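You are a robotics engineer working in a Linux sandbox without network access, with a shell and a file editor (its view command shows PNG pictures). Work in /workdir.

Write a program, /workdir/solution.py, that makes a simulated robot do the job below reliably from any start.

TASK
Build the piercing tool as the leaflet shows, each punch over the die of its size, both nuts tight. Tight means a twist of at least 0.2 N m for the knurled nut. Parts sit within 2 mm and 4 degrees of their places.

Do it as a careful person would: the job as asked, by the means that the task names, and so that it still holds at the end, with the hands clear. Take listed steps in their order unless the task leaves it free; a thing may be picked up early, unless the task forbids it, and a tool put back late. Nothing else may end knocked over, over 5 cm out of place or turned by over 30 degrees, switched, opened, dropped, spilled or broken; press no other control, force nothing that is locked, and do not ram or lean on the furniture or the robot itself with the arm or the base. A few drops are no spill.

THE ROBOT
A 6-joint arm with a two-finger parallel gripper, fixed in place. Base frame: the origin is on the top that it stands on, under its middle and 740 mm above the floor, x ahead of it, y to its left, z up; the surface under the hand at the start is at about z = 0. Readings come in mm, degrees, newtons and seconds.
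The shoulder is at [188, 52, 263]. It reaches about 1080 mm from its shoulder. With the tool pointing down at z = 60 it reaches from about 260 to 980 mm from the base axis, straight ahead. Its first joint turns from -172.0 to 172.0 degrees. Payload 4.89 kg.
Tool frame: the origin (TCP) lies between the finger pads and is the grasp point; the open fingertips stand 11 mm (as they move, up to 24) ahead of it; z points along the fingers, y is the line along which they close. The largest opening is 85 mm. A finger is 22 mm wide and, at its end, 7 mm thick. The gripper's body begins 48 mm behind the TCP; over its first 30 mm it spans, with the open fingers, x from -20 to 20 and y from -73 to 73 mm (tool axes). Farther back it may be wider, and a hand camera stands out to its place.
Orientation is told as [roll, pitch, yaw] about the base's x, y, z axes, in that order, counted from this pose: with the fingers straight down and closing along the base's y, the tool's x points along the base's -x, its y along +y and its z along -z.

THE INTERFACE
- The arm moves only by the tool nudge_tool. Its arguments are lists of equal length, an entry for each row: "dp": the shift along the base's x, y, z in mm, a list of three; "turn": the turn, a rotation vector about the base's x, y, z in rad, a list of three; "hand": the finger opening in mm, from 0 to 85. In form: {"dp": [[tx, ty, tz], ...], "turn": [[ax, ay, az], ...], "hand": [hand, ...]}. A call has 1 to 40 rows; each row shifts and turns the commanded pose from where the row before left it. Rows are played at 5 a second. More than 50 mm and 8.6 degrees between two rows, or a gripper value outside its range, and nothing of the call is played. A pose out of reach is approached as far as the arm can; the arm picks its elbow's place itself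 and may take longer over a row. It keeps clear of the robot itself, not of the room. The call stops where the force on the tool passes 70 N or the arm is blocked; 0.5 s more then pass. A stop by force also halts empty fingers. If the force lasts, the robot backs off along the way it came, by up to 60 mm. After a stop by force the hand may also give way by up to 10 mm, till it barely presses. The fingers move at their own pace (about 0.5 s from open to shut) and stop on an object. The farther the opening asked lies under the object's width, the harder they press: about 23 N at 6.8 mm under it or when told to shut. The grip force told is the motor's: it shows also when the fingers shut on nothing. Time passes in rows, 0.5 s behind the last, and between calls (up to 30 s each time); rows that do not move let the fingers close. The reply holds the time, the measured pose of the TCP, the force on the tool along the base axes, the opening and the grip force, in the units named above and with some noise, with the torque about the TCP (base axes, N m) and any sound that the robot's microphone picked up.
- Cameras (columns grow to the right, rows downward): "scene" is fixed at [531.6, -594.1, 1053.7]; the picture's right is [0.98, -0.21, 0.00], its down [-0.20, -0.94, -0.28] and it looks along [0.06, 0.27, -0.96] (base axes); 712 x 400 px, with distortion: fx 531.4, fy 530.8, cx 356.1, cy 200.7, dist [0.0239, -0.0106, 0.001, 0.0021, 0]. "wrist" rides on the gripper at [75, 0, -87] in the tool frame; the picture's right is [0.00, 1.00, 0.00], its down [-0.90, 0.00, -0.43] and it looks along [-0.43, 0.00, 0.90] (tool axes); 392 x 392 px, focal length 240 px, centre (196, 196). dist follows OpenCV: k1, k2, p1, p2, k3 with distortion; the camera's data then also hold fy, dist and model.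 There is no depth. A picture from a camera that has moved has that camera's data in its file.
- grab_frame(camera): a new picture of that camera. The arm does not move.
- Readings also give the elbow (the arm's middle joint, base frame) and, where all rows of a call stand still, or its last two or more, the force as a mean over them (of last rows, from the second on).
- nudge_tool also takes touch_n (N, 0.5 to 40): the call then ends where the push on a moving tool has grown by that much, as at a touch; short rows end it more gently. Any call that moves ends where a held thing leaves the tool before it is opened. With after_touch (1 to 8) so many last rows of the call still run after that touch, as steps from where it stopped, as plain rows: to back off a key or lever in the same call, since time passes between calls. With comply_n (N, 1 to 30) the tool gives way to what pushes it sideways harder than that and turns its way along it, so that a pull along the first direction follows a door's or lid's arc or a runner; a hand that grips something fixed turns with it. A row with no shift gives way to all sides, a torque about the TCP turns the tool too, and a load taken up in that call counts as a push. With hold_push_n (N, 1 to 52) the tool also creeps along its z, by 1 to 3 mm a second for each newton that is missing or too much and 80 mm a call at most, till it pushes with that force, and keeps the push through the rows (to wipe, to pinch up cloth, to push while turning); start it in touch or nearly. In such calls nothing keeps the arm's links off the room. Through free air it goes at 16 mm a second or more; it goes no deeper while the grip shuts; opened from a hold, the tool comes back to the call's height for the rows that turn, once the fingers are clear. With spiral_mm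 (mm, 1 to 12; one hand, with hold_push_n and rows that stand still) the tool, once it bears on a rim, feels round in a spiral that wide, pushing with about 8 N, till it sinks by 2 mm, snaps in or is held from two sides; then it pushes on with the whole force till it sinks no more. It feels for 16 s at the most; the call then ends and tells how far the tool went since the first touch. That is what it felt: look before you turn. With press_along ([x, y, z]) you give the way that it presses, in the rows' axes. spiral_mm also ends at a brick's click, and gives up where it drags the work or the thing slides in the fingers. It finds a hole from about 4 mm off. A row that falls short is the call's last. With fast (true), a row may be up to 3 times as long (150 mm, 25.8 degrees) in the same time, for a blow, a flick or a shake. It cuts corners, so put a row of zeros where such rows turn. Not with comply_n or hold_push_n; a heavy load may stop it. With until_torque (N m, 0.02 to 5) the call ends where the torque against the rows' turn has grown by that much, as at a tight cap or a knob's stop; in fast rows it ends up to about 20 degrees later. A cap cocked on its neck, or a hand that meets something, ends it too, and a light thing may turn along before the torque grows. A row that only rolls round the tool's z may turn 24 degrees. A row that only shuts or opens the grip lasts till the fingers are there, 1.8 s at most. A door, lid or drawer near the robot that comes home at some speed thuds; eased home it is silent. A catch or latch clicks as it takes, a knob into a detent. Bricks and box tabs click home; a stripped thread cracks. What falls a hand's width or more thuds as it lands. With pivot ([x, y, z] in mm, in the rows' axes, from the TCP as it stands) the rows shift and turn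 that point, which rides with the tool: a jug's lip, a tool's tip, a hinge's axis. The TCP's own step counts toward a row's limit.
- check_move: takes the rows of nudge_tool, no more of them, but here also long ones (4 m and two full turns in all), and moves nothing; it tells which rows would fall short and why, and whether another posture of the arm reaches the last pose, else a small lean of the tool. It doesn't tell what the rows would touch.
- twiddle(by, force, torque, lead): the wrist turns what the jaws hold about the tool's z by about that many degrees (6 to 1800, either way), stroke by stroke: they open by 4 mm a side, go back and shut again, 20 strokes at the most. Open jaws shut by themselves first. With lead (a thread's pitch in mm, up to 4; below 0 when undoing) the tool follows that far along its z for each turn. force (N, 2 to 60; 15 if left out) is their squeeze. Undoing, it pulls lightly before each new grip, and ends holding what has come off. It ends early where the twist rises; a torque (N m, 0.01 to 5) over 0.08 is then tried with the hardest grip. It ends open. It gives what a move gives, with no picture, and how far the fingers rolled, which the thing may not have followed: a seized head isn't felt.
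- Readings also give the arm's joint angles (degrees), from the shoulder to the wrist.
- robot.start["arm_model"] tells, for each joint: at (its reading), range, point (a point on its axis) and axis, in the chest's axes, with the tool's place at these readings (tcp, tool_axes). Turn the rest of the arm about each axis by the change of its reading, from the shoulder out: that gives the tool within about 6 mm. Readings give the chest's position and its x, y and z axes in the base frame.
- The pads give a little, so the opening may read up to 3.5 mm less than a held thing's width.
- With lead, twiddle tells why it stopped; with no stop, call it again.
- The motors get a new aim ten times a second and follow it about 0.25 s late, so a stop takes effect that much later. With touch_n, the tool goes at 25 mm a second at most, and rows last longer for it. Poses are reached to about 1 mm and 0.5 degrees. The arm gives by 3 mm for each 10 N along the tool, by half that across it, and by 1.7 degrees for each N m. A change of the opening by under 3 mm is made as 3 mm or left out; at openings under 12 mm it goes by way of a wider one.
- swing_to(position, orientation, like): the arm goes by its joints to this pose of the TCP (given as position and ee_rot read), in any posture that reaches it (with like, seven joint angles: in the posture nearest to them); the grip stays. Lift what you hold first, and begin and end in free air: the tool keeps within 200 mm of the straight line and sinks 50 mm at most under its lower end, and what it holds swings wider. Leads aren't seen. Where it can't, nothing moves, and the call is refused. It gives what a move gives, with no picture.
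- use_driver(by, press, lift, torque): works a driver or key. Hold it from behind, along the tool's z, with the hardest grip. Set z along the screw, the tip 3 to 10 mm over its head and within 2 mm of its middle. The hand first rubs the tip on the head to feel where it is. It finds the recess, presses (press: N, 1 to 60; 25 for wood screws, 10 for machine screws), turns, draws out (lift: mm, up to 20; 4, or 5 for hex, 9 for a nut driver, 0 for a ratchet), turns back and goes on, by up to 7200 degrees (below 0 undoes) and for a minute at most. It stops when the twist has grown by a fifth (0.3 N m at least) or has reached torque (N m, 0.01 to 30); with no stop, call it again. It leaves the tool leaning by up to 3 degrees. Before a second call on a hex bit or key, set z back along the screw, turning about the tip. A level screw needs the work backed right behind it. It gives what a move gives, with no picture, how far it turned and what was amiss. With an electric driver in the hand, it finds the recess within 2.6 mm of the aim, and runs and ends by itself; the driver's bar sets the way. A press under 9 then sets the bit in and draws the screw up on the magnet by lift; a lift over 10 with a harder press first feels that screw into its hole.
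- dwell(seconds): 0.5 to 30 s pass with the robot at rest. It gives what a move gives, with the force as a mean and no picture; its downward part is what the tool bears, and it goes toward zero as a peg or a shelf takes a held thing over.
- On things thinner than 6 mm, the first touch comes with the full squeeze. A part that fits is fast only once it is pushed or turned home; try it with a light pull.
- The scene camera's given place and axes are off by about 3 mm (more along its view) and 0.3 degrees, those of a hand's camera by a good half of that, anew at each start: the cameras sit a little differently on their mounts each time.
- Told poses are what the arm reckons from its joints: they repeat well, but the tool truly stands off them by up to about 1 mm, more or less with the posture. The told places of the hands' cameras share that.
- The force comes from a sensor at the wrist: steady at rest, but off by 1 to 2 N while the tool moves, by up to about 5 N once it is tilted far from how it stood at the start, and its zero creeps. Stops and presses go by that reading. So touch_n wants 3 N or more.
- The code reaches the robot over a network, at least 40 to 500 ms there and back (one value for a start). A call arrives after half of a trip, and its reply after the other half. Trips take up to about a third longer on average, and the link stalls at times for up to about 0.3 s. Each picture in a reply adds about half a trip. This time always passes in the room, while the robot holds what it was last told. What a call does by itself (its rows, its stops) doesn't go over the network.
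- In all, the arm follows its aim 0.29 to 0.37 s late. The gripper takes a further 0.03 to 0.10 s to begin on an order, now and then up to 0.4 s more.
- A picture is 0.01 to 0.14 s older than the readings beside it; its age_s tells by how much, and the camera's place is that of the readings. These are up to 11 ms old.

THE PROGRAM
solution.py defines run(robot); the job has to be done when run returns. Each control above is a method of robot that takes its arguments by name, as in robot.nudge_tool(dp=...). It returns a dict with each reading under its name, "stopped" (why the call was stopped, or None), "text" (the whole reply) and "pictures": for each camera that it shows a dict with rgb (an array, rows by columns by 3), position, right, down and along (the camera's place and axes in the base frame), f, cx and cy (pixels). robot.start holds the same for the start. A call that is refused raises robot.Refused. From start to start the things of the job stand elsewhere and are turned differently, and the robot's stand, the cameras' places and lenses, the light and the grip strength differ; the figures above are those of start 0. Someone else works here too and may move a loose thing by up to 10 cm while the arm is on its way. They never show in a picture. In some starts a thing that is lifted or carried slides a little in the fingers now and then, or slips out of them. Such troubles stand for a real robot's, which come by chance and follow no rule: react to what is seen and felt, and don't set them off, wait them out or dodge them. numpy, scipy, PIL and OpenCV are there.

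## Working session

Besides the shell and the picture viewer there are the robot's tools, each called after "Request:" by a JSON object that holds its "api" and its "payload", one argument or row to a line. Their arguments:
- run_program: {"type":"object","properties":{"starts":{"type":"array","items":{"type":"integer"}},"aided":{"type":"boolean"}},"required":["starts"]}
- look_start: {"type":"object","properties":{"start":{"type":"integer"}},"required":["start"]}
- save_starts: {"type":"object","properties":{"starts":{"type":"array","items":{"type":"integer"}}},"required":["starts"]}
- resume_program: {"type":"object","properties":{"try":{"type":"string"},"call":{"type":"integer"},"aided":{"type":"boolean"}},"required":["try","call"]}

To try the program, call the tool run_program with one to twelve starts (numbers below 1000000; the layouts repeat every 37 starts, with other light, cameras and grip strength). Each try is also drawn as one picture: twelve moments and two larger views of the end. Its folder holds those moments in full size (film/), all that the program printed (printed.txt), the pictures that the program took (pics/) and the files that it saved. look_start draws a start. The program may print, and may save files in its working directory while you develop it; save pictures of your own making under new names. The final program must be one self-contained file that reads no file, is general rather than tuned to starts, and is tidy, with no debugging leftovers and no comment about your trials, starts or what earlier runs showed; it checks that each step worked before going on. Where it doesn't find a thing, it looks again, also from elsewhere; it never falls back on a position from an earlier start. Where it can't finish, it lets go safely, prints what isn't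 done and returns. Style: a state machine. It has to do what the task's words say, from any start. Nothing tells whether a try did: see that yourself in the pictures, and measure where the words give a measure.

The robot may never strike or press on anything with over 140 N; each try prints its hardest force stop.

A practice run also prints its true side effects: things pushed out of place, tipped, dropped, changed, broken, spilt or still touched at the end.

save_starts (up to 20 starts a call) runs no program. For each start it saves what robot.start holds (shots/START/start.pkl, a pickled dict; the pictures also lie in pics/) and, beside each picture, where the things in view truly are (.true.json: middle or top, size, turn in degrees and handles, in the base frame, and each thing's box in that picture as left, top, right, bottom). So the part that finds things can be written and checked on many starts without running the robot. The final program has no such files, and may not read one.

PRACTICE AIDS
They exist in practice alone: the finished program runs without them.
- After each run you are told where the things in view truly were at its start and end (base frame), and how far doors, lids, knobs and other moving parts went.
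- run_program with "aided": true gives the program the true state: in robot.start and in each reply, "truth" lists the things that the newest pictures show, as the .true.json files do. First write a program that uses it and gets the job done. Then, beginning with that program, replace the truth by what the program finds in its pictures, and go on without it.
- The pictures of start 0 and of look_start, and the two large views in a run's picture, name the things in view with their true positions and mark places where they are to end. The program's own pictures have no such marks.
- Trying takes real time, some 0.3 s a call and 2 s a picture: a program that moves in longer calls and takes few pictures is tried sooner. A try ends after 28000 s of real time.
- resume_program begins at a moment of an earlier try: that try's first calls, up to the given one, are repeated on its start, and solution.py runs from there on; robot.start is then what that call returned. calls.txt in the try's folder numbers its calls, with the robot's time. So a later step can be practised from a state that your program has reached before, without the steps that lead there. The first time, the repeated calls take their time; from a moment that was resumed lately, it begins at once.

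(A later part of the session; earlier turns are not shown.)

```bash
cd /workdir && ls && wc -l src/*.py && cat src/a_head.py
```

```text
base_dev.py
build.sh
core.py
dev.py
ed.py
pics
runs
shots
solution.py
src
start0
t_bars.py
t_cal.py
t_dbg.py
t_drops.py
t_fill.py
t_fix.py
t_held.py
t_inhand.py
t_ins.py
t_l3.py
t_l4.py
t_l5.py
t_leaf.py
t_leaf2.py
t_look.py
t_lying.py
t_lying2.py
t_nut.py
t_nut2.py
t_pecks.py
t_plan.py
t_pp.py
t_pp2.py
t_show.py
t_slides.py
t_slips.py
t_stray.py
t_sweep.py
t_tight.py
t_tune.py
t_why.py
tmp
   344 src/a_head.py
   320 src/b_vision.py
   245 src/c_bench.py
   299 src/d_arm.py
   122 src/e_grips.py
   475 src/f_job.py
    77 src/zz_dev.py
    35 src/zz_drop.py
    25 src/zz_far.py
    84 src/zz_mech.py
    29 src/zz_probe.py
     7 src/zz_quick.py
    22 src/zz_resume.py
    56 src/zz_survey.py
  2140 total
"""Build the piercing tool as its leaflet shows.

The program is a state machine (class Job).  It surveys the bench, calibrates
the hand camera on the bolster and then, for each part in the leaflet's order,
finds it, picks it up, seats it and checks it with a picture.

Lengths are in mm and forces in N.  Poses are 4 x 4 matrices in the base frame.
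The frame of a part lies in the middle of its underside, with z up.
"""
import re
from dataclasses import dataclass
from functools import lru_cache

import cv2
import numpy as np
from scipy.spatial.transform import Rotation

UP = np.array([0.0, 0.0, 1.0])
ALL_ROUND = tuple(range(0, 360, 15))


# ---------------------------------------------------------------- geometry

def unit(v):
    v = np.asarray(v, float)
    return v / np.maximum(np.linalg.norm(v, axis=-1, keepdims=True), 1e-12)


def frame(axes=np.eye(3), origin=(0, 0, 0)):
    pose = np.eye(4)
    pose[:3, :3], pose[:3, 3] = axes, origin
    return pose


def shift(x=0.0, y=0.0, z=0.0):
    return frame(origin=(x, y, z))


def turn(axis, degrees):
    return frame(Rotation.from_euler(axis, degrees, degrees=True).as_matrix())


def twist(motion):
    """The pose for a shift (first three numbers) and a rotation vector."""
    return frame(cv2.Rodrigues(np.array(motion[3:], float))[0], motion[:3])


def inverse(pose):
    return frame(pose[:3, :3].T, -pose[:3, :3].T @ pose[:3, 3])


def apply(pose, points):
    return np.asarray(points, float) @ pose[:3, :3].T + pose[:3, 3]


def moved(pose, offset):
    return frame(pose[:3, :3], pose[:3, 3] + offset)


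def spun(pose, spins):
    return np.array([pose @ turn("z", spin) for spin in spins])


def angle(a, b):
    """Degrees between two directions."""
    return float(np.degrees(np.arccos(np.clip(unit(a) @ unit(b), -1, 1))))


def apart(a, b):
    return float(np.linalg.norm(a[:3, 3] - b[:3, 3]))


def swing(a, b):
    """The shortest rotation that takes direction a to direction b."""
    return twist(np.r_[0, 0, 0, unit(np.cross(a, b)) * np.radians(angle(a, b))])


def ramp(value, low, high):
    return np.clip((value - low) / (high - low), 0, 1)


class Solid:
    """A box, or a cylinder along z, centred in its frame."""

    def __init__(self, pose, half, round_=False):
        self.pose, self.half, self.round = pose, np.array(half, float), round_
        self.ball = np.append(pose[:3, 3], np.sqrt(self.half @ self.half))

    @classmethod
    def box(cls, x, y, z):
        low, high = np.sort(np.array([x, y, z], float)).T
        return cls(frame(origin=(low + high) / 2), (high - low) / 2)

    @classmethod
    def rod(cls, radius, foot, top, x=0.0, y=0.0):
        return cls(shift(x, y, (foot + top) / 2), (radius, radius, (top - foot) / 2), True)

    def at(self, pose):
        return Solid(pose @ self.pose, self.half, self.round)

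    def hull(self, grow=0.0):
        """Points whose convex hull is the solid."""
        a = np.radians(np.arange(0, 360, 30))
        rim = np.c_[np.cos(a), np.sin(a)] if self.round else [(1, 1), (1, -1), (-1, 1), (-1, -1)]
        points = np.array([(x, y, z) for x, y in rim for z in (-1, 1)])
        return apply(self.pose, points * (self.half + grow))

    def distance(self, points):
        q = np.abs((points - self.pose[:3, 3]) @ self.pose[:3, :3])
        if self.round:
            q = np.stack([np.hypot(q[..., 0], q[..., 1]), q[..., 2]], -1) - self.half[1:]
        else:
            q = q - self.half
        return np.linalg.norm(np.maximum(q, 0), axis=-1) + np.minimum(q.max(-1), 0)

    def hides(self, points, eye, grow=0.0):
        """Which of the points lie behind the solid, seen from the eye."""
        half = self.half + grow
        start, ray = (eye - self.pose[:3, 3]) @ self.pose[:3, :3], (points - eye) @ self.pose[:3, :3]
        ray[np.abs(ray) < 1e-9] = 1e-9
        a, b = (-half - start) / ray, (half - start) / ray
        enter = np.maximum(np.minimum(a, b).max(1), 0)
        leave = np.minimum(np.maximum(a, b).min(1), 1)
        hit = enter < leave
        if self.round:
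            nearest = -(ray[:, :2] @ start[:2]) / (ray[:, :2] ** 2).sum(1)
            t = np.minimum(np.maximum(nearest, enter), leave)
            hit &= np.linalg.norm(start[:2] + t[:, None] * ray[:, :2], axis=1) < half[0]
        return hit


def placed(solids, pose):
    return [solid.at(pose) for solid in solids]


@lru_cache(None)
def circle(radius, z, x=0.0, spacing=1.5):
    """Points and tangents of a level circle."""
    a = np.linspace(0, 2 * np.pi, max(14, int(2 * np.pi * radius / spacing)), endpoint=False)
    return (np.c_[x + radius * np.cos(a), radius * np.sin(a), np.full(len(a), z)],
            np.c_[-np.sin(a), np.cos(a), np.zeros(len(a))])


def line(a, b, spacing=3.0):
    """Points and tangents of a straight edge, short of its corners."""
    a, b = np.array(a, float), np.array(b, float)
    count = max(2, int(np.linalg.norm(b - a) / spacing))
    t = (np.arange(count) + 1) / (count + 1)
    return a + t[:, None] * (b - a), np.tile(unit(b - a), (count, 1))


def flanks(radius, foot, top, eye, x=0.0):
    """The two outlines of an upright cylinder, seen from the eye."""
    spread = np.arccos(min(radius / max(np.hypot(eye[0] - x, eye[1]), 1e-6), 1))
    sides = np.arctan2(eye[1], eye[0] - x) + np.array([spread, -spread])
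    spots = np.c_[x + radius * np.cos(sides), radius * np.sin(sides)]
    spacing = 2.0 / max(np.hypot(eye[0] - x, eye[1]) / np.linalg.norm(eye), 0.05)
    return [line((*spot, foot), (*spot, top), spacing) for spot in spots]


@lru_cache(None)
def rectangle(x, y, z):
    corners = [(x[0], y[0], z), (x[1], y[0], z), (x[1], y[1], z), (x[0], y[1], z)]
    return tuple(line(a, b) for a, b in zip(corners, corners[1:] + corners[:1]))


# ---------------------------------------------------------------- the parts

class Turned:
    """A round part: a stack of (radius, foot, top) sections, perhaps bored.

    The fingers take it by its last section.  Its holds are the heights down to
    which they may reach, best first.  Its twins are the turns that leave it
    unchanged, its falls the poses in which it comes to lie (or to lean, tipped
    by so many degrees); its footprint and margin are those of it lying.
    """

    def __init__(self, name, finish, sections, holds, bore=0.0, chamfer=0.0, tipped=None):
        self.name, self.finish, self.sections, self.holds = name, finish, sections, holds
        self.bore, self.chamfer = bore, chamfer
        self.radius, self.neck, self.height = sections[-1]
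        self.width = 2 * self.radius
        self.solids = [Solid.rod(*section) for section in sections]
        self.opaque = [Solid.rod(r, foot + chamfer, top - chamfer) for r, foot, top in sections]
        self.flipped = shift(z=self.height) @ turn("y", 180)
        self.twins = np.vstack([spun(way, ALL_ROUND) for way in (np.eye(4), self.flipped)[:1 if self.neck else 2]])
        half, stem = self.height / 2, self.radius - sections[0][0]
        droop = np.degrees(np.arctan2(stem, self.neck)) if self.neck > half else 0.0
        self.lying = shift(self.neck - half, 0, self.radius) @ turn("y", 90 - droop) @ shift(z=-self.neck)
        self.falls = [self.lying]
        if tipped:
            edge = shift(sections[0][0])
            self.falls.append(shift(-4) @ turn("y", tipped) @ inverse(edge))
        self.footprint = [(foot - half, top - half, -r, r) for r, foot, top in sections]
        self.margin = [(-half - 7, half + 7, -self.radius - 7, self.radius + 7)]

    def edges(self, eye):
        curves = [circle(self.radius - self.chamfer, self.height)] if self.chamfer else []
        for radius, foot, top in self.sections:
            curves += flanks(radius, foot + self.chamfer, top - self.chamfer, eye)
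            curves += [circle(radius, foot + self.chamfer), circle(radius, top - self.chamfer)]
        if self.bore:
            curves += [circle(self.bore, 0), circle(self.bore, self.height)]
        return curves

    def crown(self, up):
        """Curves on the surface that faces up, where the finish shows best."""
        if abs(up[2]) > 0.7:
            radius, z = (self.radius, self.height) if up[2] > 0 else (self.sections[0][0], 0.0)
            return [circle((radius + self.bore) / 2, z)]
        ways = [apply(turn("z", spin), unit(up * (1, 1, 0))) for spin in range(-40, 41, 20)]
        return [line(radius * way + foot * UP, radius * way + top * UP, 2.0)
                for radius, foot, top in self.sections for way in ways]


class Coil(Turned):
    """A spring of round wire: its outlines lie short of its ends by the chamfer, and from the side it is ribbed."""

    def edges(self, eye):
        ends = self.chamfer, self.height - self.chamfer
        curves = flanks(self.radius, *ends, eye) + [circle(r, z) for r in (self.radius, self.bore) for z in ends]
        for z in np.arange(6.0, self.height - 5, 2.0):
            points, tangents = circle(self.radius, z)
            facing = (unit(eye - points) * np.cross(tangents, UP)).sum(1) > 0.7
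            curves.append((points[facing], tangents[facing]))
        return curves


class Plate:
    """A flat part with (x, diameter) holes and studs along its middle line.

    Seen from above it fills its footprint and leaves its margin bare.
    """

    holds, bevel = (2.0, 4.0, 5.5), 0.2

    def __init__(self, name, finish, size, holes=(), studs=(), flange=0.0):
        self.name, self.finish, self.holes, self.studs = name, finish, holes, studs
        self.length, self.width, self.height = size
        self.twins = spun(np.eye(4), (0, 180) if all((-x, d) in holes for x, d in holes) else (0,))
        x, y = self.length / 2, self.width / 2
        self.footprint, self.margin = [(-x, x, -y, y)], [(-x - 12, x + 12, -y - 12, y + 12)]
        self.solids = [Solid.box((-x, x), (-y, y), (0, self.height))]
        self.solids += [Solid.rod(STUD_RADIUS, self.height, STUD_TOP, at) for at in studs]
        self.solids += [Solid.box((-x - flange, x + flange), (-y, y), (0, 5))] if flange else []
        self.opaque = self.solids

    def edges(self, eye):
        x, y = self.length / 2 - self.bevel, self.width / 2 - self.bevel
        curves = list(rectangle((-x, x), (-y, y), self.height))
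        curves += [circle(d / 2, self.height, at, 2.0) for at, d in self.holes]
        for at in self.studs:
            curves += flanks(STUD_RADIUS, self.height, STUD_TOP, eye, at)
        return curves

    def crown(self, up):
        x, y = self.length / 2 - 4, self.width / 2 - 4
        return rectangle((-x, x), (-y, y), self.height)


class Rails:
    """The two bars on which plates are laid out."""

    name, finish, height = "rails", "cream", 10.0
    footprint = [(-145, 145, y - 6, y + 6) for y in (-54, 54)]
    margin = [(-160, 160, y - 18, y + 18) for y in (-54, 54)]
    solids = opaque = [Solid.box(bar[:2], bar[2:], (0, 10)) for bar in footprint]

    def edges(self, eye):
        return [edge for bar in self.footprint for edge in rectangle(bar[:2], bar[2:], self.height)]


class Leaflet:
    """The leaning board; its frame lies in the middle of its lower edge."""

    name, finish, height = "leaflet", "print", 2.0
    board = shift(z=4) @ turn("x", 60.8)
    footprint = [(-210, 210, 0, 40)]
    margin = [(-250, 250, -20, 0), (-250, -215, 0, 30), (215, 250, 0, 30)]
    solids = opaque = [Solid.box((-210, 210), (0, 297), (-4, 0)).at(board),
                       Solid.box((-210, 210), (3, 193), (0, 2))]

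    def edges(self, eye):
        return [(apply(self.board, points), tangents @ self.board[:3, :3].T)
                for points, tangents in rectangle((-210, 210), (0, 297), 0)]


STUD_RADIUS, STUD_TOP = 3.0, 38.0
THREAD_PITCH = 1.0
PILLAR_X = (-72.0, 72.0)
STUD_X = (-46.0, 46.0)
STATION_X = (-23.8, -1.9, 24.1)
SIZES = {"small": 6.0, "medium": 9.0, "large": 12.0}


def tool_holes(pillar, over):
    """Two pillar holes and three stations, each so much wider than its punch."""
    return ([(x, pillar) for x in PILLAR_X]
            + [(x, size + over) for x, size in zip(STATION_X, SIZES.values())])


LEAFLET, RAILS = Leaflet(), Rails()
HOLDER = Plate("holder", "cream", (210, 36, 26), [(-90, 18), (-45, 18), (0, 14), (45, 8), (90, 11)], flange=13.0)
HOLDER_FLOOR = 4.0
BOLSTER = Plate("bolster", "green", (210, 90, 22), tool_holes(17.0, 9.0))
DIE_PLATE = Plate("die plate", "steel", (180, 46, 9), tool_holes(17.2, 9.4))
STRIPPER = Plate("stripper plate", "yellow", (180, 46, 10), tool_holes(17.2, 1.2))
PUNCH_PLATE = Plate("punch plate", "black", (180, 46, 8), tool_holes(17.2, 1.0), STUD_X)
BACKING = Plate("backing plate", "blue", (122, 40, 10), [(x, 7.4) for x in STUD_X])
PILLAR = Turned("guide pillar", "steel", [(8, 0, 87)], (60, 36), chamfer=2.0)
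SPRING = Coil("die spring", "yellow", [(13.3, 0, 30)], (6, 2), bore=8.7, chamfer=3.0)
NUT = Turned("knurled nut", "yellow", [(7, 0, 7.5), (12.35, 7.5, 18)], (7, 2), bore=3.8, chamfer=0.15, tipped=49.0)
BUSHES = [Turned(f"{name} die bush", "steel", [(size / 2 + 4, 0, 17)], (9.5, 1.5), size / 2 + 0.2, 0.85)
          for name, size in SIZES.items()]
PUNCHES = [Turned(f"{name} punch", "steel", [(size / 2, 0, 43), (size / 2 + 3, 43, 53)], (44.8, 42, 33.5), chamfer=0.5)
           for name, size in SIZES.items()]
UNKNOWN = Turned("unknown thing", "steel", [(30, 0, 20)], ())
PLATES = [BACKING, STRIPPER, PUNCH_PLATE, DIE_PLATE]
TURNED = [PILLAR, SPRING, NUT, *BUSHES, *PUNCHES]


@dataclass
class Seat:
    """A part's place over the bolster: its foot enters at the mouth and ends at z."""

    shape: object
    x: float
    z: float
    mouth: float
    host: object = BOLSTER


PLATE_Z = 70.7
SEATS = [
    *(Seat(PILLAR, x, 4, 22) for x in PILLAR_X),
    *(Seat(bush, x, 14, 22) for bush, x in zip(BUSHES, STATION_X)),
    Seat(DIE_PLATE, 0, 22, 91),
    Seat(STRIPPER, 0, 31, 91),
    *(Seat(SPRING, x, 41, 91) for x in PILLAR_X),
    Seat(PUNCH_PLATE, 0, PLATE_Z, 91),
    *(Seat(punch, x, 35.7, 78.7, PUNCH_PLATE) for punch, x in zip(PUNCHES, STATION_X)),
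    Seat(BACKING, 0, 88.7, 109, PUNCH_PLATE),
    *(Seat(NUT, x, 104.8, 109, PUNCH_PLATE) for x in STUD_X),
]
```

```bash
cd /workdir && cat src/c_bench.py
```

```text
# ---------------------------------------------------------------- what is where

@dataclass(eq=False)
class Thing:
    """A shape at a pose, with how well the pictures bear that out."""

    shape: object
    pose: np.ndarray
    score: float = 0.0

    @property
    def solids(self):
        return placed(self.shape.solids, self.pose)

    @property
    def middle(self):
        return apply(self.pose, (0, 0, self.shape.height / 2))

    @property
    def floor(self):
        return min(solid.hull()[:, 2].min() for solid in self.solids)

    @property
    def ceiling(self):
        return max(solid.hull()[:, 2].max() for solid in self.solids)


def solids_of(things):
    return [solid for thing in things for solid in thing.solids]


# How far a pose may be off, along (mm) and about (degrees) its three axes
LEVEL = (6, 6, 0.05, 0.02, 0.02, 5)
RESTING = (6, 6, 5, 6, 3, 5)
SEATED = (1.0, 1.0, 0.1, 0.05, 0.05, 0.4)
ON_STUD = (0.4, 0.4, 1.0, 0.05, 0.05, 0.4)
GRIPPED = (0.15, 0.15, 0.4, 0.05, 0.6, 0.05)
SLID = (0.2, 0.15, 2.0, 0.05, 3.0, 0.05)
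FOUND, SITS, LOST = 0.42, 0.33, 0.2


def showing(views, shape, pose, others):
    """The few views that show the shape best."""
    views = [view for view in views if (np.abs(view.project(pose[:3, 3]) / view.size - 0.5) < 0.6).all()]
    merit = [outline(shape, pose, view, others)[2] * view.scale(pose[:3, 3]) for view in views]
    return [views[k] for k in np.argsort(merit)[::-1][:3] if merit[k] > 0.45 * max(merit)]


def judged(shape, pose, views, others):
    scores, shares = np.array([agreement(shape, pose, view, others) for view in views]).T
    return Thing(shape, pose, float(scores @ shares / max(shares.sum(), 0.6)))


def borne_out(thing, views, others):
    """The thing, marked down where its colour or, if it lies, the grain of its surface is wrong."""
    if isinstance(thing.shape, (Turned, Plate)):
        finish, lengthwise = max(likeness(thing.shape, thing.pose, view, others) for view in views)
        thing.score *= ramp(finish, 0.1, 0.45)
        if abs(thing.pose[2, 2]) < 0.3:
            thing.score *= ramp(-lengthwise if isinstance(thing.shape, Coil) else lengthwise, -0.6, 0.1)
    return thing


def located(thing, views, slack, others):
    """The thing as the views show it, close to its pose."""
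    pose = fit(thing.shape, thing.pose, views, slack, others)
    return borne_out(judged(thing.shape, pose, views, others), views, others)


def settle(shape, pose, views, others, slack, reach):
    """The thing that fits the views best within reach of that pose, either way round."""
    views = showing(views, shape, pose, others)
    if not views:
        return Thing(shape, pose)
    ways = spun(pose, (0, 180) if isinstance(shape, Plate) else (0,))
    ways = [slide(shape, way, views[0], reach, others)[1] for way in ways]
    if isinstance(shape, Turned):
        basis = shift(*Thing(shape, ways[0]).middle)
        ways = [fit(shape, ways[0], views, slack, others, basis, (2.5, 2, 1.5))]
    else:
        ways = [fit(shape, way, views, slack, others, reaches=(5, 4, 3, 2, 1.5)) for way in ways]
    return borne_out(best(judged(shape, way, views, others) for way in ways), views, others)


def best(things):
    return max(things, key=lambda thing: thing.score, default=None)


def find_fixture(shape, views, centre, reach, others=()):
    """The best match for something that stands level on the bench, or None."""
    plan = Plan(views, centre, reach, shape.height, 4.0, others)
    found = best(settle(shape, pose, views, others, LEVEL, 20) for pose in find_flat(shape, plan))
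    return found if found and found.score > 0.7 * FOUND else None


def in_hand(held, tool, view, pushed):
    """The held thing anew, in the tool's frame: as it was gripped, unless the view shows that it slid.

    Unless it was pushed, it can only have slid down.
    """
    def refined(pose, slack):
        return judged(shape, fit(shape, pose, [view], slack, basis=pad), [view], ())

    shape, level = held.shape, unit(np.cross(tool[:3, 1], UP))
    pad = frame(np.c_[level, np.cross(UP, level), UP], apply(tool, (0, 0, fingertip(shape.width) - 5)))
    slides = [(sink, tilt) for sink in np.arange(-9 if pushed else -1.5, 12, 1.5) for tilt in range(-18, 19, 3)]
    slides += [(sink, side * tilt) for sink in (-3, 0, 3) for side in (-1, 1) for tilt in range(21, 100, 4)]
    guesses = [pad @ shift(z=-sink) @ turn("y", tilt) @ inverse(pad) @ tool @ held.pose for sink, tilt in slides]
    guesses.sort(key=lambda pose: -agreement(shape, pose, view)[0])
    kept, slid = refined(tool @ held.pose, GRIPPED), best(refined(pose, SLID) for pose in guesses[:5])
    need = 0.1 + kept.score * (1 + ramp(angle(slid.pose[:3, 2], kept.pose[:3, 2]), 15, 45))
    found = slid if slid.score > max(need, 0.8 * FOUND) else kept
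    return Thing(shape, inverse(tool) @ found.pose, found.score)


def fallen(shape, view, plan_at, level, others):
    """The likeliest poses of a round part that has come to rest anyhow on that level."""
    blobs = find_blobs(shape.finish, plan_at(level + min(shape.height, 25)))
    poses = [moved(way, view.along_sight(blob, level + share * shape.height) * (1, 1, 0) + level * UP)
             for blob in blobs for way, share in ((np.eye(4), 0.9), (shape.flipped, 0.4))[:2 if shape.neck else 1]]
    yaws = range(0, 360, 15) if shape.height < 40 else (-6, 0, 6, 174, 180, 186)
    for spot in find_flat(shape, plan_at(level + shape.radius), 4):
        for fall in shape.falls:
            matches = [slide(shape, way @ fall, view, 4, others) for way in spun(spot, yaws)]
            matches = [borne_out(Thing(shape, pose, merit), [view], others) for merit, pose in matches]
            poses += [thing.pose for thing in sorted(matches, key=lambda thing: -thing.score)[:2]]
    return poses


def propped(shape, pose, view, others):
    """The likeliest poses of a plate that shows about there, but leans on something."""
    leans = [turn("x", roll) for roll in (-28, -14, 14, 28)] + [turn("y", pitch) for pitch in (-16, -8, 8, 16)]
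    matches = []
    for way in (pose @ spin @ lean for spin in spun(np.eye(4), (0, 180)) for lean in leans):
        middle = view.along_sight(pose[:3, 3], way[2, 3] - Thing(shape, way).floor)
        matches.append(slide(shape, frame(way[:3, :3], middle), view, 8, others))
    return [way for _, way in sorted(matches, key=lambda match: -match[0])[:2]]


class Bench:
    """What is known of the bench: its fixtures, the loose parts and the tool built so far."""

    def __init__(self):
        self.fixtures, self.loose, self.built = [], [], []
        self.sought = None      # the shape that is needed now
        self.mistaken = []      # where it seemed to be, but could not be had

    @property
    def things(self):
        return self.fixtures + self.loose + self.built

    def solids(self, without=None):
        return solids_of(thing for thing in self.things if thing is not without)

    def candidates(self, shape):
        return [thing for thing in self.loose if thing.shape is shape]

    def doubts(self, thing):
        return sum(np.linalg.norm(thing.middle - spot) < 12 for spot in self.mistaken)

    def update(self, views, centre, reach, astray=False):
        """Find anew the loose parts within reach of the centre; if astray, the sought one may lie anyhow."""
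        def inside(thing):
            return thing.solids[0].distance(np.r_[centre[:2], thing.middle[2]]) < reach

        def in_sight(thing):
            share = max(outline(thing.shape, thing.pose, view, self.solids(thing))[2] for view in views)
            return share > (0.3 if thing.shape is self.sought and np.linalg.norm(thing.middle - centre) < 5 else 0.6)

        earlier = [thing for thing in self.loose if inside(thing) and in_sight(thing)]
        self.loose = [thing for thing in self.loose if thing not in earlier]
        for matches in (self.plates(views, centre, reach, earlier, astray), self.in_holder(views),
                        self.turned(views, centre, reach, earlier, astray)):
            self.accept(list(filter(inside, matches)), views)

    def plates(self, views, centre, reach, earlier, astray):
        fixed = solids_of(self.built + [thing for thing in self.fixtures if thing.shape is not RAILS])
        plan = Plan(views, centre, reach + 110, 15.0, 4.0, fixed)
        for shape in filter(self.wanted, PLATES):
            poses = find_flat(shape, plan)
            if astray and shape is self.sought:
                poses += [way for pose in poses for way in propped(shape, pose, views[0], fixed)]
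            for pose in [thing.pose for thing in earlier if thing.shape is shape] + poses:
                yield settle(shape, pose, views, fixed, RESTING, 8)

    def in_holder(self, views):
        for holder in self.fixtures:
            for x, diameter in HOLDER.holes * (holder.shape is HOLDER):
                for shape in filter(self.wanted, (PILLAR, *PUNCHES)):
                    if 0 < diameter - 2 * shape.sections[0][0] < 3:
                        pose = shift(*apply(holder.pose, (x, 0, HOLDER_FLOOR)))
                        yield settle(shape, pose, views, self.solids(), LEVEL, 2)

    def turned(self, views, centre, reach, earlier, astray):
        known = self.solids()
        guesses = [(thing.shape, thing.pose) for thing in earlier if thing.shape in TURNED]
        for view in views:
            plan = Plan([view], view.along_sight(view.eye + view.camera[:3, 2], 15), 330, 15.0, 2.0, known)
            for finish in ("steel", "yellow"):
                for blob in find_blobs(finish, plan):
                    for shape in (shape for shape in TURNED if shape.finish == finish and self.wanted(shape)):
                        pose = shift(*view.along_sight(blob, 0.9 * shape.height)[:2])
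                        if not any(other is shape and apart(guess, pose) < 5 for other, guess in guesses):
                            guesses.append((shape, pose))
        if astray and self.sought in TURNED:
            guesses += [(self.sought, pose) for pose in self.strays(views[0], centre, reach)]
        for shape, pose in guesses:
            if np.linalg.norm(Thing(shape, pose).middle[:2] - centre[:2]) < reach + 30:
                yield settle(shape, pose, views, known, LEVEL, 7 if abs(pose[2, 2]) > 0.9 else 2)

    def strays(self, view, centre, reach):
        """Poses in which the sought round part may lie on the bench, or on top of a plate."""
        shape, known = self.sought, self.solids()
        poses = fallen(shape, view, lambda z: Plan([view], centre, reach + 50, z, 1.5, known), 0, known)
        for plate in (thing for thing in self.things if isinstance(thing.shape, Plate)):
            level, body = apply(plate.pose, plate.shape.height * UP)[2], plate.solids[0]
            if body.distance(np.r_[centre[:2], level]) < reach:
                for pose in fallen(shape, view, lambda z: TopPlan(view, plate, z, self.things), level, known):
                    if body.distance(np.r_[Thing(shape, pose).middle[:2], level]) < 8:
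                        poses.append(pose)
        return poses

    def wanted(self, shape):
        """How many parts of that shape are still to be built in."""
        return sum(seat.shape is shape for seat in SEATS[len(self.built) - 1:])

    def accept(self, things, views):
        """Take in the best matches that lie neither in nor behind others.

        Spare ones have to be sure.  The sought one gets the benefit of the doubt, unless it was mistaken there before.
        """
        fixed = solids_of(self.built)
        for thing in sorted(things, key=lambda thing: -thing.score):
            need = FOUND - 0.1 * isinstance(thing.shape, Coil)
            if len(self.candidates(thing.shape)) >= self.wanted(thing.shape):
                need += 0.12
            if thing.shape is self.sought:
                need += 0.07 * (self.doubts(thing) - 1)
            others = solids_of(self.loose)
            if thing.score > need and all(solid.distance(thing.middle) > 4 for solid in others + fixed):
                shown = showing(views, thing.shape, thing.pose, others)
                if shown and judged(thing.shape, thing.pose, shown, others).score > 0.8 * need:
                    self.loose.append(thing)
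```

```bash
cd /workdir && cat src/e_grips.py
```

```text
# ---------------------------------------------------------------- grips

LEANS = (0, 10, -10, 20, -20, 30, -30, 38, -38, 45, -45, 55, -55)
WIDE, NARROW = 14.0, 8.0
DRAW = 30.0


@dataclass
class Grip:
    """Where the tool takes a part, how that then lies in its frame, and whether it can be seated so."""

    tool: np.ndarray
    held: np.ndarray
    opening: float
    direct: bool
    cost: float


def grip_frame(shape, hold, lean, depth=np.inf):
    """The leaning tool in a part's frame.

    The fingers' lowest corner is at the hold, and their leading one at most the depth past the axis.
    """
    corner = FINGER_HALF * (np.cos(np.radians(lean)) + abs(np.sin(np.radians(lean))))
    return (shift(np.sign(lean) * max(corner - depth, 0), 0, hold + corner) @ turn("y", lean) @ TOOL_DOWN
            @ shift(z=FINGER_HALF - fingertip(shape.width)))


def purchase(shape, tool):
    """How many mm of a round part the pads bear on, for a tool pose in its frame."""
    heights = np.arange(shape.neck, shape.height - min(shape.chamfer, 1), 0.25)
    x, _, z = apply(inverse(tool), heights[:, None] * UP).T
    return 0.25 * np.sum((np.abs(x) < FINGER_HALF) & (np.abs(z - fingertip(shape.width) + 18) < 18))


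def grip_frames(part, lean):
    """The tool poses in a part's frame that give a firm hold with that lean, and what speaks against them."""
    shape = part.shape
    if isinstance(shape, Plate):
        return [(spin @ grip_frame(shape, hold, lean), rank)
                for rank, hold in enumerate(shape.holds) for spin in spun(np.eye(4), (0, 180))]
    way, holds = (shape.flipped, (1.5,)) if part.pose[2, 2] < -0.7 else (np.eye(4), shape.holds)
    depths = (np.inf, shape.radius - 1.3) if abs(lean) > 25 else (np.inf,)
    frames = [(way @ grip_frame(shape, hold, lean, depth), rank + 2 * shallow)
              for rank, hold in enumerate(holds) for shallow, depth in enumerate(depths)]
    return [(tool, cost + max(7 - purchase(shape, tool), 0)) for tool, cost in frames if purchase(shape, tool) > 3]


def rests(held):
    """The poses in which a held part may be set down: upright, lying or, failing these, as it hangs."""
    shape = held.shape
    hanging = Thing(shape, TOOL_DOWN @ held.pose)
    poses = [np.eye(4)] + [shape.lying] * isinstance(shape, Turned) if held.score > LOST else []
    poses += [moved(hanging.pose, -np.r_[hanging.middle[:2], hanging.floor])]
    drops = [max(1.5 - underside(pose @ inverse(held.pose), shape.width + NARROW), 0) for pose in poses]
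    return [moved(pose, drop * UP) for pose, drop in zip(poses, drops) if drop < 4 or pose is poses[-1]]


def load_of(thing):
    """Points (as balls without radius) that fill out a thing."""
    grids = [apply(solid.pose, np.stack(np.meshgrid(
        *(np.linspace(-half, half, int(half / 8) + 2) for half in solid.half)), -1).reshape(-1, 3))
        for solid in thing.solids]
    return [np.c_[grid, np.zeros(len(grid))] for grid in grids]


def drawbacks(poses, opening, obstacles, roll=None, least=0.8):
    """What speaks against tool poses that are reached from above; infinite where they lack the least gap."""
    poses = np.reshape(poses, (-1, 4, 4))
    cost = np.zeros(len(poses))
    for rise in (0, 0.4 * DRAW, DRAW):
        fits = np.isfinite(cost)
        table = gaps(shift(z=rise) @ poses[fits], opening, obstacles)
        cost[fits] += np.where(table.min(1) > least, (np.maximum(7 - table, 0) ** 2).sum(1) / 15, np.inf)
    joints = posture(poses)[0]
    margin = np.minimum(joints - JOINT_LOW, JOINT_HIGH - joints).min(1)
    return cost + 4 * ramp(-margin, -18, 0) + (0 if roll is None else np.abs(joints[:, 5] - roll) / 150)


def placings(held, places, obstacles, roll=None, least=-1.2):
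    """Those of the places where a held thing can be put, with their costs, best first."""
    tools = [place @ inverse(held.pose) for place in places]
    costs = drawbacks(tools, held.shape.width + NARROW, obstacles, roll, least)
    return [(places[k], costs[k]) for k in np.argsort(costs) if np.isfinite(costs[k])]


def onward_cost(part, held, place, obstacles):
    """Whether a part held so can be seated, and the cost of that or of first setting it down better."""
    ways = placings(held, place @ held.shape.twins, obstacles, least=0.8)
    if ways:
        return True, ways[0][1]
    return False, 25 if underside(inverse(held.pose), part.shape.width) > 1 else 50 if part.pose[2, 2] < 0.7 else np.inf


def grips(part, place, obstacles, roll):
    """The ways to take a part that is to go to that place, best first."""
    shape, found = part.shape, []
    spins = part.pose[None]
    if isinstance(shape, Turned):
        spins = part.pose @ shape.twins
        spins = spins[(np.abs(spins[:, 2, 1]) < 0.14) & ((spins[:, 2, 2] > -0.7) | (shape.neck > 0))]
    for lean in LEANS:
        if sum(grip.direct and grip.cost < abs(lean) / 8 + 3 for grip in found) >= 2:
            break
        for tool, cost in grip_frames(part, lean):
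            wide, narrow = (drawbacks(spins @ tool, shape.width + gap, obstacles + part.solids, roll)
                            for gap in (WIDE, NARROW))
            costs = np.minimum(wide, narrow + 1) + abs(lean) / 8 + cost
            if np.isfinite(costs).any():
                direct, onward = onward_cost(part, Thing(shape, inverse(tool)), place, obstacles)
                openings = shape.width + np.where(wide < narrow + 1, WIDE, NARROW)
                found += [Grip(spins[k] @ tool, inverse(tool), openings[k], direct, costs[k] + onward)
                          for k in np.flatnonzero(np.isfinite(costs + onward))]
    return sorted(found, key=lambda grip: grip.cost)


def hover(tool, opening, height, obstacles):
    """The pose over a grip from which the hand, clear of that height, looks at the part."""
    rise = max(TRAVEL_GAP, height + 22) - underside(tool, opening)
    return raised(moved(tool, np.clip(rise, 0, DRAW) * UP), tool[2, 3] + rise, opening, obstacles)
```

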